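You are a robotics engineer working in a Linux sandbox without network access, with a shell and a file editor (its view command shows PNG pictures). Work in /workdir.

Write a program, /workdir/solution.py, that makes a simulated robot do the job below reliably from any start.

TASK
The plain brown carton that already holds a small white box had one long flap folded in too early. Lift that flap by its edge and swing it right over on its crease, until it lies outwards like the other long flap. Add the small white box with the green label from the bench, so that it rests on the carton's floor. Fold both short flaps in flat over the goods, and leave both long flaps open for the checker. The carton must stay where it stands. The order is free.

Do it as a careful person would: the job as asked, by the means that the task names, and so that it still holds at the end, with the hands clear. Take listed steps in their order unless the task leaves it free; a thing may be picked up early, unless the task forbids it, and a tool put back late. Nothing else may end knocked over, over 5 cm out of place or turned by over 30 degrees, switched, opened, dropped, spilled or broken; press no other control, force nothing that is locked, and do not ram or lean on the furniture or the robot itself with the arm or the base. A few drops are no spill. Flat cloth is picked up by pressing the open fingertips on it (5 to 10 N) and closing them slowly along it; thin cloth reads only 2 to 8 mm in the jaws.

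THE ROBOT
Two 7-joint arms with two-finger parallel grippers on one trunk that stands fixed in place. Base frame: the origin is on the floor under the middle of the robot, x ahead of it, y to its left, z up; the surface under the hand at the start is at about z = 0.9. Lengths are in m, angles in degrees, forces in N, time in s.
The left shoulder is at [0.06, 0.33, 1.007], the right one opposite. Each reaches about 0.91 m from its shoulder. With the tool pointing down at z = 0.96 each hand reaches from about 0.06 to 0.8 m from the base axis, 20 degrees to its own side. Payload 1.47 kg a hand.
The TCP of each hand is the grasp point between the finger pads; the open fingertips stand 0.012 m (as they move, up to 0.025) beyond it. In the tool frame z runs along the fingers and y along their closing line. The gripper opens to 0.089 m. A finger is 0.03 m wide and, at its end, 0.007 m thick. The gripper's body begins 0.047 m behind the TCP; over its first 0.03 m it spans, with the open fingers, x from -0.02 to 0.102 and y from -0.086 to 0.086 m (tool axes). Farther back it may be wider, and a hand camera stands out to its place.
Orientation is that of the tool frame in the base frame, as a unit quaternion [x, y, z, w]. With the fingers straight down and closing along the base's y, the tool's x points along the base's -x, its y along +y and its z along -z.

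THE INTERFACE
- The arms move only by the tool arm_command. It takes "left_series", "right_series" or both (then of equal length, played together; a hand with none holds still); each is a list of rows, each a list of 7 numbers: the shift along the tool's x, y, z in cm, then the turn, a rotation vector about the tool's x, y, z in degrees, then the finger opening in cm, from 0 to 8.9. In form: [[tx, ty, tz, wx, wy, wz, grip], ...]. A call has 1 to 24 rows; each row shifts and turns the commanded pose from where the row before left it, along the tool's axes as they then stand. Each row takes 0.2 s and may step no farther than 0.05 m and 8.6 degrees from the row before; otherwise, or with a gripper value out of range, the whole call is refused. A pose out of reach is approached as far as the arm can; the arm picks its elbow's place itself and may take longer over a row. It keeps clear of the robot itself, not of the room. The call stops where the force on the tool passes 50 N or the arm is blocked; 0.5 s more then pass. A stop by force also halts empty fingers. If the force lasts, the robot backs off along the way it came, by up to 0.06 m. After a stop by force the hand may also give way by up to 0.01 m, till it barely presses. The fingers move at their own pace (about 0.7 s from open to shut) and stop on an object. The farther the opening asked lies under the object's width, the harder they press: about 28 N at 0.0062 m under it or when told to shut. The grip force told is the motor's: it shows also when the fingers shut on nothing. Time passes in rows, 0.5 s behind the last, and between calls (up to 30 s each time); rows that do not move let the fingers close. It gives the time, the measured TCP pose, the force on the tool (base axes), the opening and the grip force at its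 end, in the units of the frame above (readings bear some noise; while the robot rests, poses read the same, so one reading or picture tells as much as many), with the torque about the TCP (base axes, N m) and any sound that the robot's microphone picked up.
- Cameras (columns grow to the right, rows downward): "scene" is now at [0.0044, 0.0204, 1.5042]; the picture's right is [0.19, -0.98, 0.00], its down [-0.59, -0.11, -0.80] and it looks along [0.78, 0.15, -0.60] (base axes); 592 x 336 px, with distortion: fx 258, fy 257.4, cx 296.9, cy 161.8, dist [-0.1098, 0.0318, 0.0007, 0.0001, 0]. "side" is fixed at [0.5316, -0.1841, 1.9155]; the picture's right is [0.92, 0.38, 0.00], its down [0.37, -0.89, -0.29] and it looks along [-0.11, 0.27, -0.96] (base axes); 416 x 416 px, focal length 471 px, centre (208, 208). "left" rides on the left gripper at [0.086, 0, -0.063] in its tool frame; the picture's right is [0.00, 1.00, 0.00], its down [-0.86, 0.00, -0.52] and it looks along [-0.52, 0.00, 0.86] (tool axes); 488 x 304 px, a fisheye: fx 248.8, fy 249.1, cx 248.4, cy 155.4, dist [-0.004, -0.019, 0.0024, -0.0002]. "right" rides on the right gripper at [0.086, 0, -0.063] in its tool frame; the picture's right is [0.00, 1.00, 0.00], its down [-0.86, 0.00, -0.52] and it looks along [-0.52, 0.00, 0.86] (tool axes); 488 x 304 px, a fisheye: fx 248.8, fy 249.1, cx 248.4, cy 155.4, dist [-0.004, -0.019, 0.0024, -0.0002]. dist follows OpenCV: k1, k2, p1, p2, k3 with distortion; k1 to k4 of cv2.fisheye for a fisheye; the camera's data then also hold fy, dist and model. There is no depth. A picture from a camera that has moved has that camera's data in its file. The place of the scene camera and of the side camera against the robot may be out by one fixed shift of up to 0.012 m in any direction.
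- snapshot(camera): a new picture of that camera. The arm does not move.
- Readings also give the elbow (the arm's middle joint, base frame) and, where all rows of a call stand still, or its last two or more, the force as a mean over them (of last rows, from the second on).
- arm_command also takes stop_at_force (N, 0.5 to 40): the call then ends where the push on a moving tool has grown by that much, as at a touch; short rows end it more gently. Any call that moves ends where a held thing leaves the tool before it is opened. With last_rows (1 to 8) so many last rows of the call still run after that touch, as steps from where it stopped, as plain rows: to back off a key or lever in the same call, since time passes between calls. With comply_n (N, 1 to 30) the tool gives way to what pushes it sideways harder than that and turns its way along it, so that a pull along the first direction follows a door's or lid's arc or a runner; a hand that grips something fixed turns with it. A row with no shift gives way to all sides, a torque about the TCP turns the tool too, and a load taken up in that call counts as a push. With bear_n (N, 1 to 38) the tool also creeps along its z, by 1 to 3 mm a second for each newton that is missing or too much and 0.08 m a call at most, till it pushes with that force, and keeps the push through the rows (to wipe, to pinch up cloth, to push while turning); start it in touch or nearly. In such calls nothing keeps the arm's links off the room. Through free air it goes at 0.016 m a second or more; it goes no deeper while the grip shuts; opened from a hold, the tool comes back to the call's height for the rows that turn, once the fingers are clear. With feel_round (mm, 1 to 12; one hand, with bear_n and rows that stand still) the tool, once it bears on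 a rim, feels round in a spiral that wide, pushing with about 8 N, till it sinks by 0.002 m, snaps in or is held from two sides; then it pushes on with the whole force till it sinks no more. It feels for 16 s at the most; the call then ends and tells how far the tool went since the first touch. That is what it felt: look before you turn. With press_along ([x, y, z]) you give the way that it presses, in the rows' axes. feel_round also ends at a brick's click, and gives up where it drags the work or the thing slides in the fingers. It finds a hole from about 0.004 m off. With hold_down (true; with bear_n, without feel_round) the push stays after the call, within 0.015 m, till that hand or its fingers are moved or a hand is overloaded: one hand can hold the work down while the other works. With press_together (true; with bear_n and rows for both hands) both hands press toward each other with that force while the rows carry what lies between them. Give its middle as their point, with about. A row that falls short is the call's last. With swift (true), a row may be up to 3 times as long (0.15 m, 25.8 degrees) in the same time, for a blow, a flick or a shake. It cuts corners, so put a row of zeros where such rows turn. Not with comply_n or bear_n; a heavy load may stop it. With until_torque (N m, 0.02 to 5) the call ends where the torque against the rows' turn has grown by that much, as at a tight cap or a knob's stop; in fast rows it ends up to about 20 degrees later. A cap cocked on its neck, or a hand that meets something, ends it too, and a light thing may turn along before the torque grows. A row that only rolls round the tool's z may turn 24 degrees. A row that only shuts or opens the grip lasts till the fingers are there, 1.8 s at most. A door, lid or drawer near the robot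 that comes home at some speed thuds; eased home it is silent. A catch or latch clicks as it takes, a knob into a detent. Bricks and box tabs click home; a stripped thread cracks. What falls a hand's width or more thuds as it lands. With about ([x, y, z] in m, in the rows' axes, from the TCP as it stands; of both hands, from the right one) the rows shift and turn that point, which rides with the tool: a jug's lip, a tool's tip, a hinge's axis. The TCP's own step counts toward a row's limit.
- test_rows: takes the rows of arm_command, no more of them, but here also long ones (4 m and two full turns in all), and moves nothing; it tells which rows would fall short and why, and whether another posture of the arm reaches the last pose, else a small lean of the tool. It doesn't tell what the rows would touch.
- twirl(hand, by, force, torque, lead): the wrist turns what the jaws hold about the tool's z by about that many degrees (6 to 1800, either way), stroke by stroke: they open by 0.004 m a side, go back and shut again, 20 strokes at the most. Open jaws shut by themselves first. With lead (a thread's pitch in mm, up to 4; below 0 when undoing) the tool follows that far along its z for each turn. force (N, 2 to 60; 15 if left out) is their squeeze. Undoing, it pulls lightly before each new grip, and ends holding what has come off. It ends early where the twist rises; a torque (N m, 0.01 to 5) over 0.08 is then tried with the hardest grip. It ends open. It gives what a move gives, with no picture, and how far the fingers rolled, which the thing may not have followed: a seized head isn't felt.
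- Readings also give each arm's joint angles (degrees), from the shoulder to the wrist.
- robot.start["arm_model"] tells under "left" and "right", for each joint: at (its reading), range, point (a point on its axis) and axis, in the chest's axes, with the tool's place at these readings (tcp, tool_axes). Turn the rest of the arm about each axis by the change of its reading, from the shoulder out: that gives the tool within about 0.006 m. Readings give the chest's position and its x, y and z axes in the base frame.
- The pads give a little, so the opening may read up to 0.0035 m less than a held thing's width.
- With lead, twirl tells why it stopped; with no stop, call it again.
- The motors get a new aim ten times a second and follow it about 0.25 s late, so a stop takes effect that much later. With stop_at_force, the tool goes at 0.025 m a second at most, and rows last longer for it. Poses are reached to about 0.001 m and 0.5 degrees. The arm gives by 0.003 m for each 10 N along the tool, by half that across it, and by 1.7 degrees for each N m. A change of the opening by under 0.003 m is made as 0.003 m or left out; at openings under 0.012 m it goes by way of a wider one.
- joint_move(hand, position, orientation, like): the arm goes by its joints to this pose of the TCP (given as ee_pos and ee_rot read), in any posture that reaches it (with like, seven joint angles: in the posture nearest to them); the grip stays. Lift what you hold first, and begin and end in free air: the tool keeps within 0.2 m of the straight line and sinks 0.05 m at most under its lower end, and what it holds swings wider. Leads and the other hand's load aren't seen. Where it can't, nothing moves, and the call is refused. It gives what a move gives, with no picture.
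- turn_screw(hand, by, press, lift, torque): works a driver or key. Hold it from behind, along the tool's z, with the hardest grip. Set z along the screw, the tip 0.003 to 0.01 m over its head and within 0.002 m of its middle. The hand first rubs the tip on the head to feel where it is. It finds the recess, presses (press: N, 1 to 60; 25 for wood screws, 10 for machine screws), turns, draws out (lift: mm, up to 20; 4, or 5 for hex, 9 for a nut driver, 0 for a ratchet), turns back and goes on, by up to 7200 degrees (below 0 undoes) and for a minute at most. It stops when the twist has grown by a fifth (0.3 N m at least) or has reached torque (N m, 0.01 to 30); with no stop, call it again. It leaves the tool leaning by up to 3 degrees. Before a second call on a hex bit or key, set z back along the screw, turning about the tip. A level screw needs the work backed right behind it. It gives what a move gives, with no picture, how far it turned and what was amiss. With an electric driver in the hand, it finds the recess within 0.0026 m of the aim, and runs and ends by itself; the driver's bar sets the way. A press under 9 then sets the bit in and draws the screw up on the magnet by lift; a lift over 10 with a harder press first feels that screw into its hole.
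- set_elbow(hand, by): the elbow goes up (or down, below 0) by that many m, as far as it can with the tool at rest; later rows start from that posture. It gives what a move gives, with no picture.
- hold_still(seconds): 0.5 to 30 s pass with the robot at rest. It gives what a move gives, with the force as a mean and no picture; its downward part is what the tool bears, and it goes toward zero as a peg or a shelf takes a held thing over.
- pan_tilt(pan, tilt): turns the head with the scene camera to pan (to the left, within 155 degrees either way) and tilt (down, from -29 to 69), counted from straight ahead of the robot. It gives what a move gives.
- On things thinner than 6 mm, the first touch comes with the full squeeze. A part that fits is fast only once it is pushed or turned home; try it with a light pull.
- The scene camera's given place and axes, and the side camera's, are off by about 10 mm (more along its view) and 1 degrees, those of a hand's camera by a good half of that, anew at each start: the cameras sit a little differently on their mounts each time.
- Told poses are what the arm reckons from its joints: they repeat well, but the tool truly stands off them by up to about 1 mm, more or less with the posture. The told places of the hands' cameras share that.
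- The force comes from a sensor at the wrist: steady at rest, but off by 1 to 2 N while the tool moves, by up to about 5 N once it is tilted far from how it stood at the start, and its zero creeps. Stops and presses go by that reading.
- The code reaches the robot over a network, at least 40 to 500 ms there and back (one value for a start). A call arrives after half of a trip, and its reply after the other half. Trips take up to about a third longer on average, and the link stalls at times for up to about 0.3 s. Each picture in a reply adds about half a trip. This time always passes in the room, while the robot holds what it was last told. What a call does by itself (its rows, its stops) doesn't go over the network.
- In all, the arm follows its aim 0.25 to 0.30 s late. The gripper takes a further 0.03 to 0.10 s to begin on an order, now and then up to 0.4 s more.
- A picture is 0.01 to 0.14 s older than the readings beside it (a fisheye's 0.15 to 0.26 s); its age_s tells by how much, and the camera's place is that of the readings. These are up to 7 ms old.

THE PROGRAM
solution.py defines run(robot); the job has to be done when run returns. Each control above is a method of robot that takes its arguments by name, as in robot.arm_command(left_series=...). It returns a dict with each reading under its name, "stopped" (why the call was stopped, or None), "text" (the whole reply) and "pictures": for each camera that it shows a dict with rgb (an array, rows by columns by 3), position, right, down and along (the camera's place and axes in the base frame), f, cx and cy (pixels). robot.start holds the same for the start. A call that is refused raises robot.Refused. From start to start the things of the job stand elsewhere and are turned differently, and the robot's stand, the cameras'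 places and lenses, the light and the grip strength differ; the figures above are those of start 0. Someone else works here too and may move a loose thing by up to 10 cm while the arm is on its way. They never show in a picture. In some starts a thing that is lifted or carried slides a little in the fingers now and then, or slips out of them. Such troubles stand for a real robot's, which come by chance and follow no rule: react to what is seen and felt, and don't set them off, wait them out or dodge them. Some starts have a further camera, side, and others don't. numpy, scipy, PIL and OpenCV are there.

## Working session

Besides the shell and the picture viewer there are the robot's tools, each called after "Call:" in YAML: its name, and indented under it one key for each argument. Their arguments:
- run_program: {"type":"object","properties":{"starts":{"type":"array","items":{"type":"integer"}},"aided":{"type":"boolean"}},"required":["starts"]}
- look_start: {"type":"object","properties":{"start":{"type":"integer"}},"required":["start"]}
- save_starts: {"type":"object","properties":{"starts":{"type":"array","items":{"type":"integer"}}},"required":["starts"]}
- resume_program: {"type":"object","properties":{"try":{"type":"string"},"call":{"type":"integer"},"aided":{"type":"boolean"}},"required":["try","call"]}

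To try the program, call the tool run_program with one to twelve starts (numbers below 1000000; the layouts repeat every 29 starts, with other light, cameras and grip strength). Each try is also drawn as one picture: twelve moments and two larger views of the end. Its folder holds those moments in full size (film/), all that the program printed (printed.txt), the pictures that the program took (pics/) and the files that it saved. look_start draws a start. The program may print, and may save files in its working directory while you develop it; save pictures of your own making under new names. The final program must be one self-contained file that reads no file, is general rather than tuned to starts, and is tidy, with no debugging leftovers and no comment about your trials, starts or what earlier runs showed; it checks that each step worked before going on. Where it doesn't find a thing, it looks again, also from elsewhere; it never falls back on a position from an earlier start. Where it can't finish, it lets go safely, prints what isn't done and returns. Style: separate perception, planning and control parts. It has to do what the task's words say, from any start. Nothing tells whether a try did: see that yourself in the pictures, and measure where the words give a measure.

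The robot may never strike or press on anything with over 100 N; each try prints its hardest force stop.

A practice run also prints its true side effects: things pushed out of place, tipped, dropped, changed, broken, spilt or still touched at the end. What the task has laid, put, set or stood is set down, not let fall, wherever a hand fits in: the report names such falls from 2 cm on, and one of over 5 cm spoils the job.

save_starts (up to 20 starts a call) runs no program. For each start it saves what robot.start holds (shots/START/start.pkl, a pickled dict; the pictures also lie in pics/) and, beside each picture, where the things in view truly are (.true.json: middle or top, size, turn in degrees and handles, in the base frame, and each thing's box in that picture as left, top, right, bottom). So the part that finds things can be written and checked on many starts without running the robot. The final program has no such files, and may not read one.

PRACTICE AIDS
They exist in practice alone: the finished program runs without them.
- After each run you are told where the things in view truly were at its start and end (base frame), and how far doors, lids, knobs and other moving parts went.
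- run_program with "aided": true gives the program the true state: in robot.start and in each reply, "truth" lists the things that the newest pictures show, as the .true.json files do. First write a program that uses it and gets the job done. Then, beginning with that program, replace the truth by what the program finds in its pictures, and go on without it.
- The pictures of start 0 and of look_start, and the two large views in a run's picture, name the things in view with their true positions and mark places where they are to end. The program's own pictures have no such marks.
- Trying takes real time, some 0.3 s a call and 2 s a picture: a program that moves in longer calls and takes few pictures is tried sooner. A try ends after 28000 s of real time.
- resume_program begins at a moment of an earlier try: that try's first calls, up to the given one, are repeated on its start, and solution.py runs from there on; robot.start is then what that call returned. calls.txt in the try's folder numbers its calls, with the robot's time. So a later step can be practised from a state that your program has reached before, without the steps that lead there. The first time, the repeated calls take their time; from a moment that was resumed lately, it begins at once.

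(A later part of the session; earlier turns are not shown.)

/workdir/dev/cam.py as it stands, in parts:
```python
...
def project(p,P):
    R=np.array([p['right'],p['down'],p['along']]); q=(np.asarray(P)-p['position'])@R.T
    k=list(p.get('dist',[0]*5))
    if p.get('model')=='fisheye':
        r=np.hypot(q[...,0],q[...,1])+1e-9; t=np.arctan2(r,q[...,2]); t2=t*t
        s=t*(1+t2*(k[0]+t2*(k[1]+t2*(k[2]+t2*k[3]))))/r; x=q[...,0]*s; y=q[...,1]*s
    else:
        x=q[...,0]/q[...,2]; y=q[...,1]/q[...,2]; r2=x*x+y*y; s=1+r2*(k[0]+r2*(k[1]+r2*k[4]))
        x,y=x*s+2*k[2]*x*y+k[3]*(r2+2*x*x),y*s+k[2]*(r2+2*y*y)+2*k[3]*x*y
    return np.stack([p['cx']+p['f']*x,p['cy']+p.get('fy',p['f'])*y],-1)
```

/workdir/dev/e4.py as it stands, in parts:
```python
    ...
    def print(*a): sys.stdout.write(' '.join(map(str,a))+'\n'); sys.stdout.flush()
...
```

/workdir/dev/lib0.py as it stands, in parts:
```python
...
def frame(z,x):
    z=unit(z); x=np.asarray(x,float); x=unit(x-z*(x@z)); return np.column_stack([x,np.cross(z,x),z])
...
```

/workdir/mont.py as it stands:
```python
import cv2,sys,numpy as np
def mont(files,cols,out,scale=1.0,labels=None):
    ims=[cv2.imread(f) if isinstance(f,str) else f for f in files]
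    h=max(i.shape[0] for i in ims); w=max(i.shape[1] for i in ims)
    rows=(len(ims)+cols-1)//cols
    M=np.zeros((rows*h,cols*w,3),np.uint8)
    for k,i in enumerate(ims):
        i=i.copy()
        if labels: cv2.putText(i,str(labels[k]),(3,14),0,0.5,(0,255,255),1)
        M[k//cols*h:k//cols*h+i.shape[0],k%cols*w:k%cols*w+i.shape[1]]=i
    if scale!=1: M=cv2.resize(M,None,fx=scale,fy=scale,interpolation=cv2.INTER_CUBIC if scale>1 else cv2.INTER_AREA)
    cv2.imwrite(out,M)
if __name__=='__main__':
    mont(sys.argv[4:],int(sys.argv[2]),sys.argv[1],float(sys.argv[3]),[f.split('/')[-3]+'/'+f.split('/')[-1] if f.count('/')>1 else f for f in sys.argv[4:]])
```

```bash
cd /workdir; for s in 2 4 7 3 10 5; do echo "== $s"; grep -E "^(seek|hover|down|grip|lifted|carry|over|in|set|STOP)" runs/006_start$s/out.txt | grep -v " p \[" | sed 's/  */ /g; s/, /,/g; s/clips //' | cut -c1-125 | head -24; done; grep -E "swung" runs/006_start22/out.txt
```

```text
== 2
seek t 37.8 [0.489,0.336,0.925] 24.0 0 rel [-0.2078 0.0354 0.3014] w 0.0 F [0.2,-0.2,0.1] 17.2 []
hover t 40.9 [0.489,0.336,0.925] 24.0 0 rel [ 0.0009 -0.0019 0.1653] w 0.0819 F [0.1,0.2,0.6] 0.0 []
down t 45.4 [0.489,0.336,0.925] 24.0 0 rel [-0.0003 -0.0001 0.0272] w 0.0819 F [0.1,0.0,0.5] 0.1 []
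grip t 46.8 [0.489,0.336,0.925] 24.0 0 rel [0.0001 0.0003 0.028 ] w 0.064 F [0.3,-0.3,1.2] 20.7 []
lifted t 48.2 [0.489,0.336,0.951] 24.0 0 rel [-0.0003 -0.0003 0.0283] w 0.064 F [0.2,-0.3,-0.6] 20.9 []
carry t 50.6 [0.489,0.336,1.112] 24.0 1 rel [-0.0001 0.0001 0.0286] w 0.064 F [0.5,0.1,-1.1] 21.2 []
carry t 54.3 [0.563,-0.003,1.11] 78.0 0 rel [-0.0009 -0.0003 0.0283] w 0.064 F [0.1,0.1,-0.7] 20.8 []
carry t 55.6 [0.565,-0.02,1.094] 81.0 0 rel [-0.0011 0.0003 0.0272] w 0.064 F [0.3,-0.2,-0.8] 20.9 []
over t 55.6 [0.566,-0.02,1.094] 81.0 0 rel [-0.0012 -0.0007 0.0272] w 0.064 F [0.3,-0.2,-0.8] 20.9 []
STOPPED stopped in row 8 (left hand): the force on the tool changed by as much as was asked; the commanded pose now lies on t
in t 60.1 [0.572,-0.046,1.029] 85.0 0 rel [-0.0013 0. 0.0283] w 0.064 F [0.1,-0.3,0.6] 20.9 []
STOPPED stopped in row 4 (left hand): the force on the tool changed by as much as was asked; the commanded pose now lies on t
set t 61.5 [0.572,-0.046,1.029] 85.0 0 rel [-0.0011 -0.0001 0.0282] w 0.064 F [0.7,-0.5,1.3] 20.3 []
STOPPED stopped in row 10 (right hand): the force on the tool changed by as much as was asked; the commanded pose now lies on
== 4
seek t 41.1 [0.411,0.278,0.925] -47.0 0 rel [-0.1222 -0.0012 0.3245] w 0.0 F [-0.2,-0.3,-0.7] 21.5 []
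hover t 46.7 [0.411,0.278,0.925] -47.0 0 rel [-0. -0. 0.1657] w 0.0821 F [-0.4,0.0,0.2] 0.1 []
STOPPED stopped in row 5 (left hand): the force on the tool changed by as much as was asked; the commanded pose now lies on t
down t 51.8 [0.352,0.273,0.925] -45.0 0 rel [-0.0375 0.0468 0.0398] w 0.0821 F [-0.5,0.3,1.8] 0.2 []
seek t 54.9 [0.352,0.273,0.925] -45.0 0 rel [-0.0365 0.046 0.275 ] w 0.0821 F [-0.5,0.1,-0.2] 0.0 []
hover t 60.9 [0.352,0.273,0.925] -45.0 0 rel [-0.0005 0.0002 0.1643] w 0.0821 F [-0.2,-0.1,0.1] 0.1 []
down t 65.8 [0.352,0.273,0.925] -45.0 0 rel [ 0.0004 -0. 0.0265] w 0.0821 F [-0.4,-0.4,-0.3] 0.0 []
grip t 67.7 [0.352,0.273,0.925] -45.0 0 rel [ 0.0002 -0.0001 0.0274] w 0.0641 F [-0.3,-0.3,0.8] 27.0 []
lifted t 69.2 [0.352,0.273,0.953] -44.0 0 rel [-0.0003 -0.0002 0.027 ] w 0.0641 F [-0.2,-0.4,-1.4] 26.6 []
carry t 72.1 [0.352,0.273,1.112] -45.0 0 rel [-0.0003 -0.0004 0.0276] w 0.0641 F [-0.1,-0.1,-1.6] 26.9 []
carry t 76.5 [0.506,-0.074,1.114] -84.0 0 rel [-0.0003 -0.0005 0.0274] w 0.0641 F [-0.5,-0.4,-1.2] 26.3 []
carry t 77.8 [0.513,-0.09,1.092] -86.0 0 rel [-0.0001 0.0002 0.0275] w 0.0641 F [-0.2,0.0,-1.0] 26.9 []
over t 77.8 [0.513,-0.09,1.092] -85.0 0 rel [-0.0001 0.0002 0.0275] w 0.0641 F [-0.2,0.0,-1.0] 26.9 []
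STOPPED stopped in row 9 (left hand): the force on the tool changed by as much as was asked; the commanded pose now lies on t
in t 83.1 [0.521,-0.11,1.025] -88.0 0 rel [-0.0004 0.0001 0.0279] w 0.0641 F [-0.7,-2.0,-0.6] 27.1 []
STOPPED stopped in row 4 (left hand): the force on the tool changed by as much as was asked; the commanded pose now lies on t
set t 84.7 [0.521,-0.11,1.025] -88.0 1 rel [0.0001 0.0001 0.0275] w 0.0641 F [-0.3,-2.8,0.2] 27.3 []
STOPPED stopped in row 10 (left hand): the force on the tool changed by as much as was asked; the commanded pose now lies on 
STOPPED stopped in row 10 (right hand): the force on the tool changed by as much as was asked; the commanded pose now lies on
== 7
seek t 36.2 [0.465,0.153,0.925] -160.0 0 rel [-0.1402 -0.133 0.3204] w 0.0 F [0.8,-0.3,-0.6] 20.4 []
hover t 39.4 [0.465,0.153,0.925] -160.0 0 rel [-0.0002 -0.0023 0.1645] w 0.0818 F [-0.1,-0.3,0.9] 0.2 []
down t 43.6 [0.465,0.153,0.925] -160.0 0 rel [-0. 0. 0.0265] w 0.0815 F [0.2,-0.1,0.2] 0.0 []
grip t 45.1 [0.465,0.152,0.925] -160.0 0 rel [ 0.0007 -0.0008 0.0273] w 0.064 F [0.1,0.3,1.0] 28.6 []
lifted t 46.4 [0.464,0.153,0.952] -160.0 0 rel [0.0002 0.0003 0.0275] w 0.064 F [0.2,0.3,-1.2] 27.5 []
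carry t 49.1 [0.465,0.152,1.112] -161.0 0 rel [-0.0002 -0.0009 0.0277] w 0.064 F [0.6,0.4,-1.2] 27.8 []
carry t 52.5 [0.516,-0.064,1.113] -106.0 0 rel [0.0008 0.0004 0.0276] w 0.064 F [0.2,0.2,-0.9] 28.4 []
carry t 54.4 [0.52,-0.087,1.086] -100.0 0 rel [ 0.0008 -0. 0.0269] w 0.064 F [0.2,0.1,-0.9] 28.3 []
over t 54.4 [0.52,-0.087,1.086] -100.0 0 rel [ 0.0008 -0. 0.0269] w 0.064 F [0.2,0.1,-0.9] 28.3 []
STOPPED stopped in row 8 (left hand): the force on the tool changed by as much as was asked; the commanded pose now lies on t
in t 58.6 [0.524,-0.104,1.029] -96.0 1 rel [ 0.0003 -0.0002 0.0274] w 0.064 F [-0.3,-0.3,1.0] 28.1 []
STOPPED stopped in row 3 (left hand): the force on the tool changed by as much as was asked; the commanded pose now lies on t
set t 59.9 [0.524,-0.104,1.029] -95.0 0 rel [ 0.0002 -0. 0.0276] w 0.064 F [0.2,-0.5,1.4] 27.8 []
STOPPED stopped in row 9 (right hand): the force on the tool changed by as much as was asked; the commanded pose now lies on 
== 3
seek t 37.8 [0.285,0.066,0.925] 69.0 0 rel [ 0.0503 -0.1702 0.3713] w 0.0 F [0.3,0.5,0.2] 20.4 []
hover t 41.1 [0.285,0.066,0.925] 69.0 0 rel [ 0.001 -0.0014 0.1647] w 0.082 F [-0.4,0.1,0.3] 0.1 []
down t 45.2 [0.327,0.132,0.925] 70.0 0 rel [-0.0766 -0.0155 0.0268] w 0.0816 F [0.2,0.2,-0.2] 0.0 []
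seek t 47.9 [0.327,0.132,0.925] 70.0 0 rel [-0.0776 -0.0154 0.2746] w 0.082 F [0.1,0.2,-0.4] 0.1 []
hover t 51.1 [0.327,0.132,0.925] 70.0 0 rel [-0.0001 -0.0003 0.1648] w 0.082 F [0.2,0.3,0.2] 0.1 []
down t 55.4 [0.327,0.132,0.925] 70.0 0 rel [0.0007 0.0006 0.027 ] w 0.0816 F [-0.1,0.0,-0.2] 0.0 []
grip t 56.9 [0.328,0.132,0.925] 70.0 0 rel [ 0.0005 -0.0003 0.0274] w 0.064 F [-0.2,0.0,1.0] 27.4 []
lifted t 58.2 [0.326,0.131,0.952] 70.0 0 rel [0.0006 0.0004 0.0281] w 0.064 F [-0.2,0.3,-1.1] 27.8 []
carry t 60.4 [0.326,0.132,1.112] 70.0 0 rel [0.0009 0.0004 0.0276] w 0.064 F [0.0,0.5,-1.2] 28.1 []
carry t 63.5 [0.53,-0.028,1.112] 90.0 0 rel [ 0.0002 -0.0001 0.0272] w 0.064 F [0.1,0.3,-1.4] 28.1 []
carry t 64.8 [0.529,-0.028,1.048] 90.0 0 rel [0.0007 0.0003 0.0271] w 0.064 F [0.0,0.0,-1.4] 27.6 []
over t 64.8 [0.529,-0.027,1.048] 90.0 0 rel [-0.0003 0.0003 0.0271] w 0.064 F [0.0,0.0,-1.4] 27.6 []
in t 69.5 [0.531,-0.028,0.958] 90.0 0 rel [ 0.0006 -0. 0.0271] w 0.064 F [-0.1,0.2,-1.2] 28.0 []
STOPPED stopped in row 17 (left hand): the force on the tool changed by as much as was asked; the commanded pose now lies on 
set t 73.8 [0.53,-0.027,0.929] 90.0 0 rel [0.0001 0.0006 0.0273] w 0.064 F [0.3,-0.1,0.2] 28.1 []
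STOPPED stopped in row 9 (left hand): the force on the tool changed by as much as was asked; the commanded pose now lies on t
== 10
seek t 38.8 [0.47,0.481,0.925] 91.0 0 rel [-0.2284 0.1818 0.2929] w 0.0 F [-0.3,-0.6,0.0] 22.8 []
hover t 42.3 [0.47,0.481,0.925] 91.0 0 rel [0.0008 0.0008 0.1656] w 0.0819 F [-0.3,-0.1,-0.4] 0.0 []
STOPPED stopped in row 2 (left hand): the force on the tool changed by as much as was asked; the commanded pose now lies on t
down t 45.5 [0.47,0.481,0.925] 91.0 0 rel [0.0007 0.0017 0.0675] w 0.0826 F [-1.2,0.5,2.8] 0.7 []
seek t 47.8 [0.47,0.481,0.925] 91.0 0 rel [-0.0006 -0.0003 0.2734] w 0.0819 F [0.4,0.4,-0.2] 0.1 []
hover t 51.7 [0.47,0.481,0.925] 91.0 0 rel [-0. -0.0004 0.1653] w 0.0819 F [-0.3,0.1,0.4] 0.0 []
down t 56.0 [0.47,0.481,0.925] 91.0 0 rel [-0.0003 -0.0004 0.0267] w 0.0819 F [-0.5,-0.1,0.2] 0.1 []
grip t 57.3 [0.47,0.481,0.925] 91.0 0 rel [-0.0005 0.0002 0.0297] w 0.064 F [-1.8,-1.3,3.8] 28.0 []
lifted t 58.5 [0.47,0.481,0.948] 91.0 1 rel [-0.0002 -0.0001 0.0294] w 0.064 F [-0.8,0.3,-1.1] 27.7 []
carry t 60.8 [0.471,0.482,1.109] 91.0 1 rel [-0.0002 -0.0007 0.0299] w 0.064 F [0.2,0.0,-1.1] 28.1 []
carry t 65.8 [0.533,-0.027,1.113] 90.0 0 rel [-0.0006 0.0005 0.03 ] w 0.064 F [0.4,0.3,-1.4] 27.9 []
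carry t 67.8 [0.53,-0.026,1.045] 90.0 0 rel [-0.0008 -0.0003 0.0297] w 0.064 F [0.1,0.2,-1.3] 27.7 []
over t 67.8 [0.53,-0.026,1.045] 90.0 0 rel [-0.0008 -0.0003 0.0297] w 0.064 F [0.1,0.2,-1.3] 27.7 []
in t 72.6 [0.529,-0.026,0.955] 90.0 1 rel [-0.001 0.0006 0.03 ] w 0.064 F [0.1,0.0,-1.2] 27.7 []
STOPPED stopped in row 16 (left hand): the force on the tool changed by as much as was asked; the commanded pose now lies on 
set t 76.4 [0.53,-0.027,0.929] 90.0 0 rel [0.0002 0.0001 0.0299] w 0.064 F [0.1,0.3,0.2] 28.2 []
STOPPED stopped in row 10 (left hand): the force on the tool changed by as much as was asked; the commanded pose now lies on 
STOPPED stopped in row 10 (right hand): the force on the tool changed by as much as was asked; the commanded pose now lies on
== 5
seek t 36.9 [0.334,0.061,0.925] -119.0 0 rel [ 0.0063 -0.1907 0.3588] w 0.0 F [0.4,-0.3,0.0] 22.1 []
hover t 40.0 [0.334,0.061,0.925] -119.0 0 rel [ 0.0012 -0.0013 0.1652] w 0.0819 F [0.3,0.1,0.4] 0.0 []
STOPPED stopped in row 5 (left hand): the force on the tool changed by as much as was asked; the commanded pose now lies on t
down t 44.0 [0.334,0.061,0.925] -119.0 0 rel [0.0003 0.0016 0.0487] w 0.0836 F [-0.5,1.4,5.9] 0.0 []
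seek t 46.4 [0.334,0.061,0.925] -119.0 0 rel [-0.0007 -0.0019 0.2722] w 0.0819 F [0.4,-0.2,-0.2] 0.0 []
hover t 49.3 [0.334,0.061,0.925] -119.0 0 rel [ 0.0005 -0.0006 0.166 ] w 0.0819 F [0.2,0.0,0.2] 0.1 []
STOPPED stopped in row 5 (left hand): the force on the tool changed by as much as was asked; the commanded pose now lies on t
down t 53.1 [0.334,0.061,0.925] -119.0 0 rel [ 0.0012 -0.0022 0.0485] w 0.0827 F [-0.5,2.3,2.5] 0.1 []
seek t 55.5 [0.334,0.061,0.925] -119.0 0 rel [0.0004 0.001 0.2749] w 0.0819 F [0.2,-0.2,0.1] 0.0 []
hover t 58.5 [0.334,0.061,0.925] -119.0 0 rel [ 0.0001 -0.0006 0.1648] w 0.0819 F [-0.1,0.1,0.2] 0.2 []
STOPPED stopped in row 4 (left hand): the force on the tool changed by as much as was asked; the commanded pose now lies on t
down t 62.1 [0.334,0.061,0.925] -119.0 0 rel [ 0.0001 -0.0005 0.0495] w 0.0819 F [-1.0,1.1,1.6] 0.2 []
STOPPED stopped in row 9 (left hand): the force on the tool changed by as much as was asked; the commanded pose now lies on t
STOPPED stopped in row 10 (right hand): the force on the tool changed by as much as was asked; the commanded pose now lies on
swung t 20.6 p [ 0.7668 -0.0304  1.0541] F [0.3, 0.3, 0.2] w 0.0 flaps [162.7, 180.6, 125.0, 125.0] box [0.63, -0.03, 0.953] -90.0 0 J [28.1, 58.1, -8.9, 23.0, -2.8, 76.2, 24.9]
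```

```bash
cd /workdir; for s in 1 6 15 22 27; do echo "== $s"; grep -E "^(grip|lifted|over|in) " runs/006_start$s/out.txt | grep -v " p \[" | sed 's/  */ /g; s/, /,/g; s/clips //' | cut -c1-100 | head -5; done
```

```text
== 1
grip t 43.3 [0.336,0.129,0.925] -85.0 0 rel [-0.0004 -0.0006 0.0277] w 0.064 F [0.0,-0.3,0.9] 24.7 [
lifted t 44.5 [0.335,0.129,0.951] -85.0 1 rel [ 0.0002 -0.0005 0.0278] w 0.064 F [-0.1,0.0,-1.3] 24.
over t 50.9 [0.546,-0.048,1.092] -89.0 0 rel [-0.0002 0.0001 0.031 ] w 0.064 F [-0.1,0.0,-1.2] 25.0 
in t 57.6 [0.58,-0.075,0.954] -90.0 1 rel [-0.0005 -0.0003 0.0308] w 0.064 F [-0.2,-0.2,-1.0] 24.9 [
== 6
grip t 49.4 [0.464,0.347,0.925] 159.0 0 rel [-0.0004 -0.0002 0.0284] w 0.064 F [-0.6,-0.3,0.9] 27.7 
lifted t 50.7 [0.464,0.347,0.951] 159.0 1 rel [-0.0005 0.0001 0.0281] w 0.064 F [0.1,0.2,-1.2] 27.9 
over t 58.2 [0.564,-0.023,1.096] 98.0 0 rel [-0.0005 -0.0001 0.0282] w 0.064 F [0.0,0.3,-1.1] 28.3 [
in t 62.7 [0.571,-0.049,1.029] 94.0 1 rel [-0.0002 0. 0.0285] w 0.064 F [0.3,0.0,-1.1] 27.6 []
== 15
grip t 46.9 [0.377,0.073,0.925] 156.0 0 rel [ 0.0002 -0.0002 0.027 ] w 0.064 F [0.2,0.3,0.9] 27.6 []
lifted t 48.2 [0.377,0.073,0.953] 156.0 0 rel [-0.0001 -0.0003 0.027 ] w 0.064 F [-0.2,0.2,-1.7] 28.
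over t 53.9 [0.518,-0.067,1.111] 110.0 0 rel [ 0.0002 -0.0004 0.0268] w 0.064 F [0.2,0.2,-1.6] 27.8 
in t 59.1 [0.55,-0.098,1.029] 99.0 0 rel [-0.0008 -0.0001 0.0273] w 0.064 F [-0.4,0.2,0.2] 27.9 []
== 22
grip t 38.5 [0.499,0.203,0.925] 76.0 0 rel [ 0.0001 -0.0007 0.0275] w 0.064 F [0.5,0.1,1.1] 27.9 []
lifted t 39.7 [0.499,0.202,0.952] 76.0 0 rel [0.0009 0.0002 0.0277] w 0.064 F [-0.4,0.2,-1.3] 27.9 [
over t 45.6 [0.627,0.024,1.039] 90.0 0 rel [-0.0003 0.0003 0.035 ] w 0.064 F [-0.2,0.4,-1.3] 27.8 []
in t 50.0 [0.631,0.021,0.951] 90.0 0 rel [ 0.0004 -0.0001 0.0359] w 0.064 F [-0.2,0.0,-1.1] 28.2 []
== 27
grip t 43.8 [0.517,0.213,0.925] -28.0 0 rel [ 0.0002 -0. 0.0269] w 0.064 F [-0.3,0.0,1.2] 28.0 []
lifted t 45.1 [0.517,0.213,0.953] -28.0 0 rel [-0.0002 0.0003 0.0263] w 0.064 F [-0.2,0.0,-1.1] 28.0
over t 51.0 [0.566,-0.021,1.095] -78.0 0 rel [-0.0007 0.0002 0.0262] w 0.064 F [-0.3,-0.5,-0.9] 28.2
in t 55.0 [0.573,-0.048,1.029] -84.0 0 rel [ 0. -0.0002 0.0274] w 0.064 F [0.4,0.2,1.1] 28.2 []
```

```bash
cd /workdir; mkdir -p src; cat > src/a_geometry.py <<'E'
"""Open the carton's folded-in long flap, add the small white box, fold the short flaps.

Parts: shapes (carton, boxes and hand as cuboids), perception (fitting these shapes to
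pictures), planning (grips, paths and flap strokes), control (the arms) and the job itself.
Lengths are in m and angles in degrees; places are in the base frame.
"""
from dataclasses import dataclass, field, replace
from itertools import product

import cv2
import numpy as np
from scipy import ndimage
from scipy.spatial.transform import Rotation

# ----------------------------------------------------------------------------- shapes

UP = np.array([0.0, 0.0, 1.0])
BENCH_Z = 0.9
CARD = 0.004                                # thickness of the card
CARTON_HALF = np.array([0.085, 0.12])       # across and along the carton, outside
RIM = 0.106
FLAP_LENGTH = 0.08
BOX_SIZE = (0.09, 0.065, 0.05)              # the box to add
BOX_STANCES = (BOX_SIZE, (0.09, 0.05, 0.065), (0.065, 0.05, 0.09))
GOODS_SIZE = (0.1, 0.07, 0.06)              # the box that is in the carton already

# Flap name: (way inwards in the carton's axes, crease from the middle, crease height, half width)
FLAPS = {
    "front": (np.array([1.0, 0.0, 0.0]), 0.083, 0.108, 0.12),
    "back": (np.array([-1.0, 0.0, 0.0]), 0.083, 0.108, 0.12),
    "left": (np.array([0.0, -1.0, 0.0]), 0.118, 0.103, 0.08),
    "right": (np.array([0.0, 1.0, 0.0]), 0.118, 0.103, 0.08),
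}
LONG_FLAPS, SHORT_FLAPS = ("front", "back"), ("left", "right")


def turn(axis, degrees):
    return Rotation.from_rotvec(np.radians(degrees) * np.eye(3)["xyz".index(axis)]).as_matrix()


def heading(vector):
    return np.degrees(np.arctan2(vector[1], vector[0]))


def norm(vectors):
    return np.linalg.norm(vectors, axis=-1)


@dataclass
class Pose:
    place: np.ndarray
    axes: np.ndarray

    def to_base(self, points):
        return self.place + np.asarray(points) @ self.axes.T

    def to_local(self, points):
        return (np.asarray(points) - self.place) @ self.axes

    def shifted(self, shift):
        return replace(self, place=self.place + shift)

    def carry(self, local):
        """A pose or block given in this pose's frame, in the base frame."""
        return replace(local, place=self.to_base(local.place), axes=self.axes @ local.axes)

    def relative(self, other):
        """A pose or block of the base frame, in this pose's frame."""
        return replace(other, place=self.to_local(other.place), axes=self.axes.T @ other.axes)


@dataclass
class Block(Pose):
    half: np.ndarray

    @classmethod
    def between(cls, low, high):
        low, high = np.array(low, float), np.array(high, float)
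        return cls((low + high) / 2, np.eye(3), np.abs(high - low) / 2)

    def grown(self, by):
        return replace(self, half=self.half + by)

    def corners(self):
        return self.to_base(self.half * np.array(list(product((-1, 1), repeat=3))))

    def distance(self, points):
        """Signed distance of points from the surface."""
        over = np.abs(self.to_local(points)) - self.half
        return norm(np.maximum(over, 0)) + np.minimum(over.max(-1), 0)

    def hides(self, eye, points):
        """Whether the lines of sight from eye pass through the block before they end at points."""
        start = self.to_local(eye)
        way = self.to_local(points) - start
        way = np.where(np.abs(way) < 1e-9, 1e-9, way)
        near, far = (-self.half - start) / way, (self.half - start) / way
        enter, leave = np.minimum(near, far).max(-1), np.maximum(near, far).min(-1)
        return (enter < leave) & (enter < 1) & (leave > 0)

    def surface(self, spacing):
        """Points on the surface, edges and corners included."""
        ticks = [np.linspace(-1, 1, int(np.ceil(2 * h / spacing)) + 1) for h in self.half]
        grid = np.stack(np.meshgrid(*ticks), -1).reshape(-1, 3)
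        return self.to_base(grid[np.abs(grid).max(1) == 1] * self.half)


@dataclass
class Carton:
    """Its frame lies on the bench, x across the carton and away from the robot.

    A flap's angle is 0 where it lies flat inwards and 180 where it lies flat outwards.
    """
    place: np.ndarray
    yaw: float
    angles: dict

    @property
    def pose(self):
        return Pose(self.place, turn("z", self.yaw))

    def flap_frame(self, name, angle):
        """At the crease's middle: x to the flap's edge, z the way that it opens."""
        inwards, offset, height, _ = FLAPS[name]
        cos, sin = np.cos(np.radians(angle)), np.sin(np.radians(angle))
        axes = np.column_stack([cos * inwards + sin * UP, np.cross(UP, inwards), cos * UP - sin * inwards])
        return self.pose.carry(Pose(height * UP - offset * inwards, axes))

    def flap(self, name):
        width = FLAPS[name][3]
        sheet = Block.between((0, -width, -CARD / 2), (FLAP_LENGTH, width, CARD / 2))
        return self.flap_frame(name, self.angles[name]).carry(sheet)

    def walls(self):
        (x, y), pose, low = CARTON_HALF, self.pose, FLAPS["left"][2] - CARD / 2
        walls = [Block.between((s * x, -y, 0), (s * (x - CARD), y, RIM)) for s in (-1, 1)]
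        walls += [Block.between((-x, s * y, 0), (x, s * (y - CARD), low)) for s in (-1, 1)]
        return [pose.carry(wall) for wall in walls]

    def blocks(self):
        return [self.flap(name) for name in FLAPS] + self.walls()

    def contains(self, points):
        return np.all(np.abs(self.pose.to_local(points)[..., :2]) < CARTON_HALF, axis=-1)


def standing_box(x, y, floor, yaw, size):
    return Block(np.array([x, y, floor + size[2] / 2]), turn("z", yaw), np.array(size) / 2)


def fingertip_reach(opening):
    """How far the fingertips stand beyond the TCP: they swing on links."""
    return np.sqrt(0.055 ** 2 - (opening / 2 - 0.009) ** 2) - 0.03


def finger_blocks(opening):
    """Both fingers with their links, in the tool frame."""
    pad, tip = opening / 2, fingertip_reach(opening)
    knuckle = np.array([0, np.interp(opening, (0, 0.065, 0.089), (0.052, 0.079, 0.0865)),
                        np.interp(opening, (0, 0.065, 0.089), (-0.037, -0.056, -0.067))])
    blocks = []
    for side in (-1, 1):
        mirror = np.array([1, side, 1])
        blocks.append(Block.between(mirror * (-0.015, pad, tip), mirror * (0.015, pad + 0.007, tip - 0.014)))
        blocks.append(Block.between(mirror * (-0.015, pad, tip - 0.014), mirror * (0.015, pad + 0.015, tip - 0.045)))
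        joint = np.array([0, pad + 0.034, tip - 0.059])
        for start, end, width in (((0, pad + 0.015, tip - 0.038), joint, 0.012), (joint, knuckle, 0.007),
                                  (knuckle, (0, 0.045, -0.09), 0.007)):
            start, end = mirror * start, mirror * end
            along = (end - start) / norm(end - start)
            inwards = side * np.cross(along, (1, 0, 0)) * -1
            blocks.append(Block((start + end) / 2 + 0.005 * inwards,
                                np.column_stack([(1, 0, 0), np.cross(along, (1, 0, 0)), along]),
                                np.array([width, 0.005, norm(end - start) / 2])))
    return blocks


HAND_BODY = [Block.between((-0.022, -0.052, -0.047), (0.022, 0.052, -0.08)),
             Block.between((-0.038, -0.05, -0.08), (0.038, 0.05, -0.2)),
             Block.between((-0.056, -0.017, -0.075), (-0.03, 0.017, -0.125)),
             Block.between((0.066, -0.017, -0.05), (0.108, 0.017, -0.1)),
             Block.between((0.038, -0.008, -0.085), (0.08, 0.008, -0.125))]
E
cat > src/b_fit.py <<'E'


# ----------------------------------------------------------------------------- perception

MOUNT_SPREAD = {"scene": np.array([0.01] * 3 + [0.015] * 3),
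                "left": np.array([0.004] * 3 + [0.007] * 3),
                "right": np.array([0.004] * 3 + [0.007] * 3)}
FAINT_EDGE, CLEAR_EDGE = 0.02, 0.08         # change of colour per pixel, relative to the brightness


class View:
    """One picture with its camera. mounts holds each camera's shift and turn on its mount."""

    def __init__(self, name, picture, mounts, fingers=()):
        self.name, self.picture, self.mounts, self.fingers = name, picture, mounts, list(fingers)
        self.rgb = cv2.GaussianBlur(picture["rgb"].astype(np.float32), (0, 0), 0.7)
        self.told = Pose(np.array(picture["position"], float),
                         np.column_stack([picture["right"], picture["down"], picture["along"]]))

    def camera(self, mount=None):
        mount = self.mounts[self.name] if mount is None else mount
        return self.told.carry(Pose(mount[:3], Rotation.from_rotvec(mount[3:]).as_matrix()))

    def project(self, points, mount=None):
        picture = self.picture
        x, y, z = np.moveaxis(self.camera(mount).to_local(points), -1, 0)
        k = picture.get("dist", np.zeros(5))
        if picture.get("model") == "fisheye":
            radius = np.hypot(x, y) + 1e-9
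            angle = np.arctan2(radius, z)
            sq = np.minimum(angle, 1.5) ** 2
            scale = angle * (1 + sq * (k[0] + sq * (k[1] + sq * (k[2] + sq * k[3])))) / radius
            x, y = x * scale, y * scale
        else:
            x, y = x / np.maximum(z, 1e-3), y / np.maximum(z, 1e-3)
            sq = np.minimum(x * x + y * y, 2.5)
            scale = 1 + sq * (k[0] + sq * (k[1] + sq * k[4]))
            x, y = (x * scale + 2 * k[2] * x * y + k[3] * (sq + 2 * x * x),
                    y * scale + 2 * k[3] * x * y + k[2] * (sq + 2 * y * y))
        return np.stack([picture["cx"] + picture["f"] * x,
                         picture["cy"] + picture.get("fy", picture["f"]) * y], -1)

    def framed(self, pixels, border=3):
        """Whether pixels lie in the picture, clear of a fisheye's dark corners."""
        size = np.array(self.rgb.shape[1::-1])
        inside = np.all((pixels > border) & (pixels < size - 1 - border), axis=-1)
        if self.picture.get("model") == "fisheye":
            inside &= norm(pixels - size / 2) < 0.52 * size[0]
        return inside

    def sees(self, points, blocks=()):
        eye = self.camera().place
        seen = self.framed(self.project(points))
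        for block in list(blocks) + self.fingers:
            seen &= ~block.hides(eye, points)
        return seen


def sample(image, pixels):
    """Values of an image at pixels (any shape by 2), linearly interpolated."""
    flat = pixels.reshape(-1, 2).astype(np.float32)
    padded = np.pad(flat, ((0, -len(flat) % 1024), (0, 0))).reshape(-1, 1024, 2)
    values = cv2.remap(image, padded, None, cv2.INTER_LINEAR, borderMode=cv2.BORDER_REPLICATE)
    return values.reshape(-1, *image.shape[2:])[:len(flat)].reshape(*pixels.shape[:-1], *image.shape[2:])


@dataclass
class Outline:
    """Points on the edges that some blocks show in a view, each in its own block's frame."""
    view: View
    owner: np.ndarray
    local: np.ndarray
    points: np.ndarray
    tangents: np.ndarray

    @classmethod
    def of(cls, view, blocks, screens=(), spacing=0.008, hinged=False):
        """screens may hide edges; of hinged blocks the edge at -x, the crease, is left out."""
        eye = view.camera().place
        owner, local, tangents = [np.zeros(0, int)], [np.zeros((0, 3))], [np.zeros((0, 3))]
        for index, block in enumerate(blocks):
            seen_from = block.to_local(eye)
            for along, first, second in product(range(3), (-1, 1), (-1, 1)):
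                signs = np.roll([0, first, second], along)
                facing = np.sum(signs * seen_from > block.half)
                if facing != 1 or block.half[along] < CARD or (hinged and signs[0] < 0):
                    continue
                count = max(3, int(2 * block.half[along] / spacing))
                ticks = (np.arange(count) + 0.5) / count * 1.9 - 0.95
                owner.append(np.full(count, index))
                local.append((signs + ticks[:, None] * np.eye(3)[along]) * block.half)
                tangents.append(np.tile(block.axes[:, along], (count, 1)))
        outline = cls(view, np.concatenate(owner), np.vstack(local), None, np.vstack(tangents))
        points = outline.placed(blocks)
        keep = view.sees(points, [b.grown(-0.0005) for b in blocks] + list(screens))
        return cls(view, outline.owner[keep], outline.local[keep], points[keep], outline.tangents[keep])

    def placed(self, blocks):
        places, axes = np.array([b.place for b in blocks]), np.array([b.axes for b in blocks])
        return places[self.owner] + np.einsum("nij,nj->ni", axes[self.owner], self.local)

    def in_picture(self, shifts=0):
        """The points' pixels, and the edges' directions there."""
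        points = self.points + shifts
        pixels = self.view.project(points)
        ways = self.view.project(points + 0.002 * self.tangents) - pixels
        return pixels, ways / (norm(ways)[..., None] + 1e-9)

    def match(self, search):
        """For each point the picture's edge within search (m): pixel, normal, miss (px), contrast."""
        pixels, ways = self.in_picture()
        normals = np.stack([-ways[:, 1], ways[:, 0]], -1)
        span = np.maximum(2.0, search * self.view.picture["f"] / norm(self.points - self.view.camera().place))
        steps = np.arange(-np.ceil(span.max()) - 2, np.ceil(span.max()) + 3)
        line = pixels[:, None] + steps[:, None] * normals[:, None]
        profile = sum(sample(self.view.rgb, line + t * ways[:, None]) for t in (-1.5, 0, 1.5)) / 3
        contrast = norm(profile[:, 2:] - profile[:, :-2]) / 2 / (norm(profile[:, 1:-1]) + 40)
        before, peak, after, steps = contrast[:, :-2], contrast[:, 1:-1], contrast[:, 2:], steps[2:-2]
        merit = np.minimum(peak, 2 * CLEAR_EDGE) * np.exp(-(steps / span[:, None]) ** 2)
        merit *= (peak >= before) & (peak > after) & (np.abs(steps) <= span[:, None])
        best = (np.arange(len(merit)), merit.argmax(1))
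        bend = np.maximum(2 * peak[best] - before[best] - after[best], 1e-6)
        miss = steps[best[1]] + np.clip((after[best] - before[best]) / (2 * bend), -0.5, 0.5)
        return pixels + miss[:, None] * normals, normals, miss, peak[best] * (merit[best] > 0)

    def support(self, slack=0.0015):
        """For each point, from 0 to 1, how well an edge in the picture bears it out."""
        if not len(self.points):
            return np.zeros(0)
        _, _, miss, contrast = self.match(2 * slack)
        allowed = np.maximum(1.2, slack * self.view.picture["f"] / norm(self.points - self.view.camera().place))
        return np.clip(contrast / FAINT_EDGE - 0.5, 0, 1) * np.exp(-(miss / allowed) ** 2 / 2)


def fit_edges(shape, start, spread, views, searches, calibrate=False):
    """Fits a shape's parameters, and with calibrate also the cameras' mounts, to the edges in views.

    shape(parameters) gives the blocks and the options of Outline.of; spread says how far each
    parameter may lie from start; searches is the falling series of distances to look for edges.
    """
    names = sorted({view.name for view in views}) if calibrate else []
    mounts, count = views[0].mounts, len(start)
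    prior = np.concatenate([start] + [np.zeros(6) for _ in names])
    spread = np.concatenate([spread] + [MOUNT_SPREAD[name] for name in names])
    state = np.concatenate([start] + [mounts[name] for name in names])

    def mount_of(name, values):
        return values[count:].reshape(-1, 6)[names.index(name)] if calibrate else None

    for search in searches:
        blocks, options = shape(state[:count])
        outlines = [o for o in (Outline.of(view, blocks, **options) for view in views) if len(o.points)]
        if not outlines:
            break
        targets, normals, _, contrast = (np.concatenate(part) for part in zip(*(o.match(search) for o in outlines)))
        scale = np.concatenate([np.maximum(0.7, 0.3 * search * o.view.picture["f"]
                                           / norm(o.points - o.view.camera().place)) for o in outlines])

        def misses(values):
            moved = shape(values[:count])[0]
            pixels = np.vstack([o.view.project(o.placed(moved), mount_of(o.view.name, values)) for o in outlines])
            return np.sum((pixels - targets) * normals, axis=1)

        miss = misses(state)
        slopes = np.column_stack([(misses(state + 0.01 * nudge) - miss) / 0.01 for nudge in np.diag(spread)])
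        trust = np.clip((contrast - FAINT_EDGE / 2) / CLEAR_EDGE, 0, 1) / scale ** 2
        step = np.zeros(len(state))
        for softness in (3, 2, 1.5, 1, 1):
            weighted = slopes.T * trust / (1 + ((miss + slopes @ step) / (softness * scale)) ** 2) ** 2
            step = -np.linalg.solve(weighted @ slopes + np.eye(len(state)),
                                    weighted @ miss + (state - prior) / spread)
        state = state + step * spread
        for name in names:
            mounts[name] = mount_of(name, state).copy()
    return state[:count]


def carton_outline(view, carton, screens=(), spacing=0.008):
    return Outline.of(view, [carton.flap(name) for name in FLAPS], carton.walls() + list(screens), spacing, True)


def carton_support(view, carton, screens=(), slack=0.0015):
    support = carton_outline(view, carton, screens).support(slack)
    return support.sum() / max(len(support), 25)


def fit_carton(carton, views, searches, calibrate=False, screens=()):
    def unpack(values):
        return Carton(values[:3], values[3], dict(zip(FLAPS, values[4:])))

    def shape(values):
        moved = unpack(values)
        return [moved.flap(name) for name in FLAPS], dict(screens=moved.walls() + list(screens), hinged=True)

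    start = np.array([*carton.place, carton.yaw] + [carton.angles[name] for name in FLAPS])
    spread = [0.02, 0.02, 0.004 if calibrate else 0.0002, 5, 4, 4, 4, 4]
    return unpack(fit_edges(shape, start, spread, views, searches, calibrate))
E
cat > dev/data.py <<'E'
import sys,pickle,glob,time,os
sys.path+=['/workdir','/workdir/dev']
exec(''.join(open(f).read() for f in sorted(glob.glob('/workdir/src/*.py'))),globals())
from mont import mont
np.set_printoptions(precision=3,suppress=True,linewidth=200)
def logs(pat='runs/006_start*'):
    for d in sorted(glob.glob('/workdir/'+pat),key=lambda d:(d.split('start')[0],int(d.split('start')[1]))):
        if os.path.exists(d+'/log.pkl'): yield d.split('/')[-1],pickle.load(open(d+'/log.pkl','rb'))
def tcp(rep,h): return Pose(np.array(rep[h+'_ee_pos']),Rotation.from_quat(rep[h+'_ee_rot']).as_matrix())
def mkview(l,mounts,g=0.008):
    c=l['cam']; f=[]
    if c!='scene': f=[tcp(l['rep'],c).carry(b).grown(g) for b in finger_blocks(l['rep'][c+'_width'])]
    return View(c,l['pic'],mounts,f)
def zero(): return {n:np.zeros(6) for n in MOUNT_SPREAD}
def tcarton(l):
    T=l['truth']; o=T['order box']
    return Carton(np.array([*o['centre'][:2],0.9]),o['yaw']+90,{n:T['order box %s %s flap'%('long' if n in LONG_FLAPS else 'short',n)]['now'] for n in FLAPS})
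def pick(L,tag,cam): return [l for l in L if l['tag']==tag and l['cam']==cam]
def draw(view,outlines,k=2):
    im=cv2.resize(view.picture['rgb'][...,::-1],None,fx=k,fy=k,interpolation=cv2.INTER_CUBIC)
    for o in outlines:
        for p,s in zip(o.in_picture()[0],o.support()):
            cv2.circle(im,tuple(int(round(((v+0.5)*k-0.5)*16)) for v in p),20,(0,int(255*s),int(255*(1-s))),-1,cv2.LINE_AA,4)
    return im
E
cat > dev/t2.py <<'E'
from data import *
rng=np.random.default_rng(0)
for name,L in logs():
    m=zero(); ls=[pick(L,*k)[0] for k in(('survey','scene'),('survey','left'),('survey','right'),('viewA','right'),('flip','right'))]
    V=[mkview(l,m) for l in ls]; T=tcarton(ls[0]); t=time.time()
    c=replace(T,place=T.place+[*rng.normal(0,0.005,2),0],yaw=rng.normal(0,2))
    c=fit_carton(c,V,(0.025,0.02,0.015,0.01,0.007,0.005,0.003,0.003),True)
    print(name,(c.place-T.place)*1000,round(c.yaw,2),np.array([c.angles[n]-T.angles[n] for n in FLAPS]).round(1),np.array([carton_support(v,c) for v in V]).round(2),(m['right']*1000).round(1),round(time.time()-t,1))
    if name.endswith('start2'): mont([draw(v,[carton_outline(v,c)]) for v in (V[0],V[1],V[3],V[4])],2,'v/a.png',0.75)
E
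python3 dev/t2.py
```

```text
006_start1 [-2.104  1.799 -0.97 ] 0.56 [ 2.8 -0.9  3.3  1. ] [0.9  0.93 0.91 0.8  0.87] [ 1.5  7.2  1.6 -1.  -2.8  2.8] 0.3
006_start2 [-0.52  -0.154  0.585] 0.39 [ 3.6 -0.8  2.3  2.7] [0.93 0.92 0.9  0.79 0.88] [ 2.1  2.3 -5.5  0.4 -3.   3. ] 0.4
006_start3 [-1.1    0.442 -1.49 ] -0.0 [ 2.8 -0.5  1.9  2.3] [0.88 0.86 0.9  0.8  0.86] [ 0.8  1.7 -4.9  4.  -3.4 -0.2] 0.4
006_start4 [-1.127  0.576 -1.664] 0.27 [ 3.4 -0.9  3.3  1.4] [0.91 0.89 0.92 0.79 0.87] [ -2.7  -1.7  -2.4   7.9 -14.1  -6.1] 0.4
006_start5 [-1.459  1.194  1.661] 0.39 [ 2.9 -0.3  1.7  2.2] [0.88 0.89 0.82 0.76 0.82] [ -0.4   2.8   0.6   7.6 -10.8  -1.3] 0.4
006_start6 [-1.509  1.291 -2.153] 0.43 [ 2.9 -0.8  1.8  2.6] [0.93 0.92 0.89 0.8  0.86] [ 0.9  3.7 -0.8 -7.1 -4.4 -4. ] 0.4
006_start7 [-1.155 -0.047  0.348] 0.05 [ 3.8 -1.   2.4  2.2] [0.92 0.91 0.88 0.81 0.85] [ 3.2  1.8 -4.5  6.1  1.3 -5.3] 0.4
006_start9 [-0.571  0.266 -4.323] 0.02 [ 2.8 -0.7  1.1 -0.1] [0.87 0.86 0.81 0.79 0.77] [ 5.2  0.8 -3.9 -2.5  9.9 -5.5] 0.3
006_start10 [-0.798  1.433  0.315] 0.17 [ 3.4 -0.5  1.3  2.3] [0.88 0.88 0.85 0.81 0.85] [-1.4 -1.3 -2.5 -1.8 -9.2  1.6] 0.3
006_start15 [-1.127 -0.036  2.784] 0.25 [ 3.6 -1.   3.2  2. ] [0.92 0.9  0.9  0.82 0.88] [  1.1  -1.    4.    5.7   5.7 -13.5] 0.3
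006_start22 [-6.23  -0.687 -2.857] -0.31 [ 3.5 -1.1  1.8  1.1] [0.88 0.9  0.84 0.86 0.9 ] [-3.7 -4.5 -3.4 -5.3  6.3 -8.8] 0.3
006_start27 [-0.946 -0.34  -0.421] 0.04 [ 3.1 -0.7  3.1  2. ] [0.89 0.92 0.9  0.81 0.87] [  5.3  -0.   -0.1  -1.1   9.9 -15. ] 0.3
```

View /workdir/v/a.png

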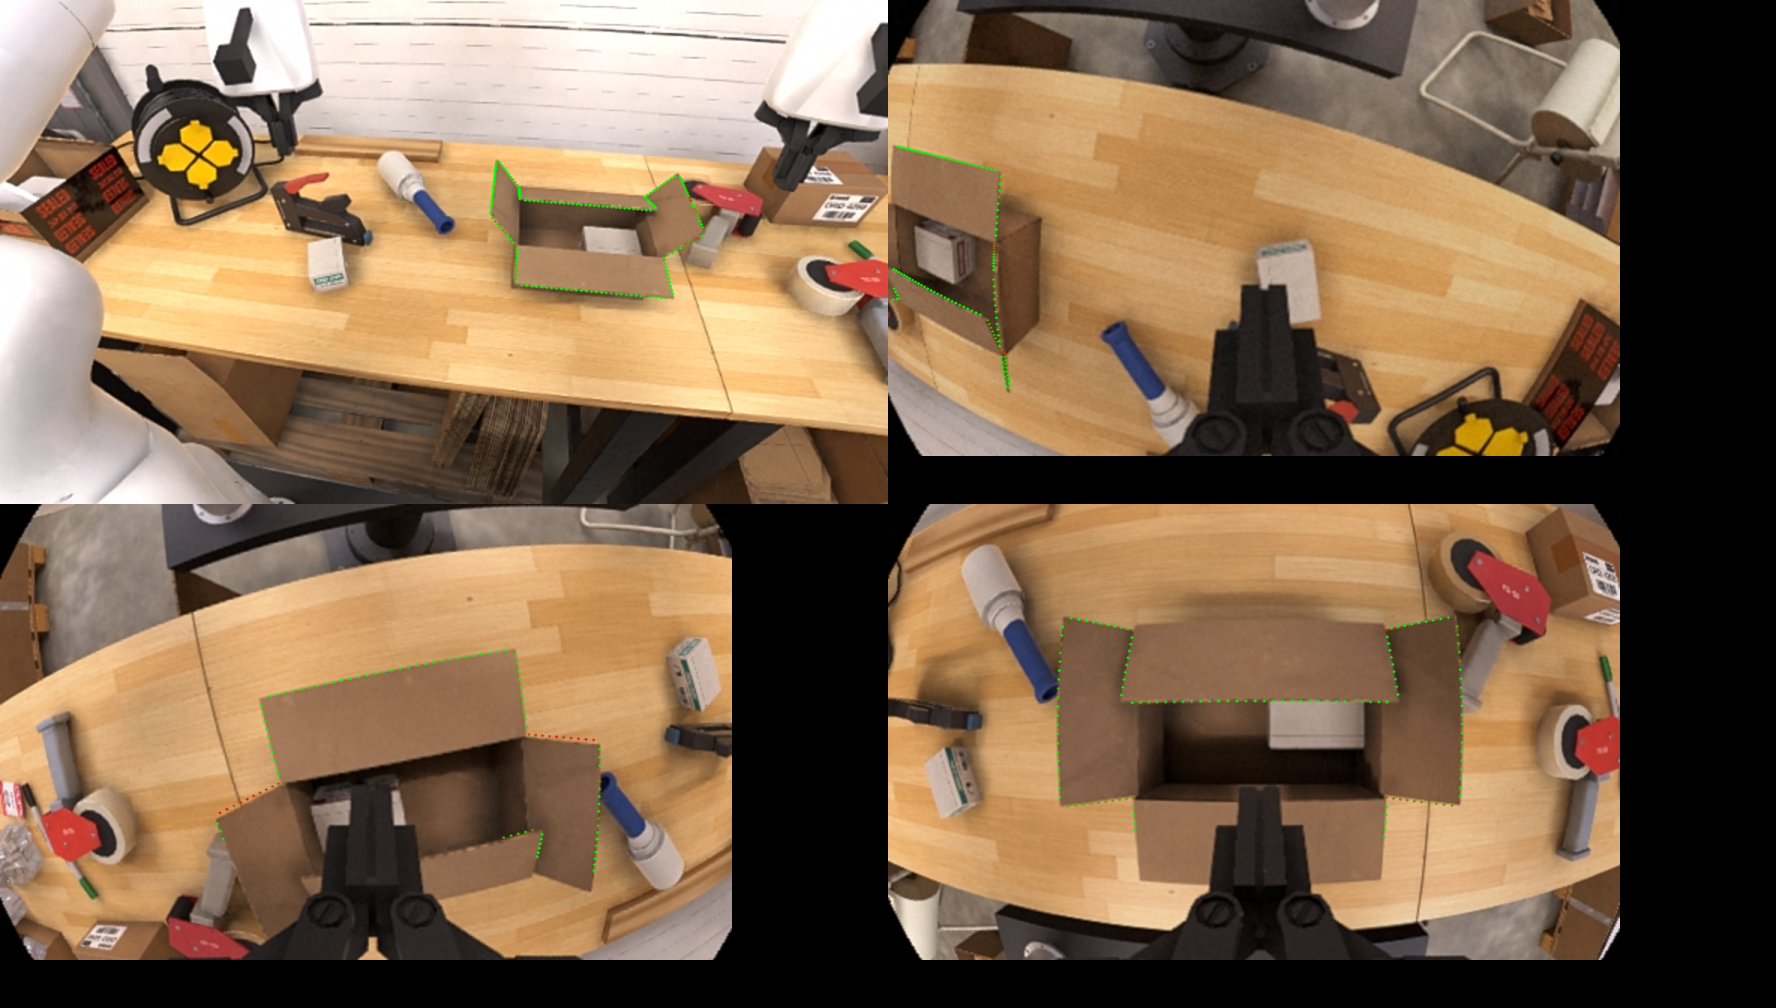

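```bash
cd /workdir; cat > dev/t3.py <<'E'
from data import *
res=[]
for name,L in logs():
    ls=[pick(L,*k)[0] for k in(('survey','scene'),('survey','left'),('survey','right'),('viewA','right'),('flip','right'))]
    ls2=[pick(L,*k)[0] for k in(('opened','right'),('opened','scene'),('calib','left'))]
    m=zero(); out=[]
    for lset in (ls,ls2):
        V=[mkview(l,m,0.004) for l in lset]; T=tcarton(lset[0])
        def shape(v):
            bl=[]
            for n in FLAPS:
                k=0 if n in LONG_FLAPS else 2
                bl.append(T.flap_frame(n,T.angles[n]).carry(Block.between((0,-v[k],-0.002),(v[k+1],v[k],0.002))))
            return bl,dict(screens=T.walls(),hinged=True)
        # dims enter through the block size, so iterate by hand on shifted copies
        v=np.array([0.12,0.08,0.08,0.08])
        for it,s in enumerate((0.02,0.015,0.01,0.007,0.005,0.004,0.003,0.003,0.003)):
            bl,opt=shape(v)
            fit_edges(lambda x:(bl,opt),np.zeros(1),[1.],V,[s],True)
            if it<3: continue
            acc={i:[] for i in range(4)}
            for vw in V:
                o=Outline.of(vw,bl,**opt)
                if not len(o.points): continue
                tg,nr,miss,con=o.match(0.004)
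                for j in range(len(miss)):
                    b=bl[o.owner[j]]; k=0 if o.owner[j]<2 else 2
                    if abs(abs(o.local[j,1])-b.half[1])<1e-9: d=b.axes[:,1]*np.sign(o.local[j,1]); i=k
                    else: d=b.axes[:,0]; i=k+1
                    sl=(vw.project(o.points[j]+0.001*d)-vw.project(o.points[j]))@nr[j]
                    if con[j]>0.03 and abs(sl)>0.4: acc[i].append(miss[j]/sl*0.001)
            v=v+np.array([np.median(acc[i]) for i in range(4)])
        out.append(v*1000)
    res.append(out)
res=np.array(res); print(res.mean(0)); print(res.std(0))
E
python3 dev/t3.py
```

```text
[[118.938  81.182  78.471  81.243]
 [118.484  80.591  78.389  80.724]]
[[0.227 0.342 0.263 0.514]
 [0.181 0.265 0.119 0.441]]
```

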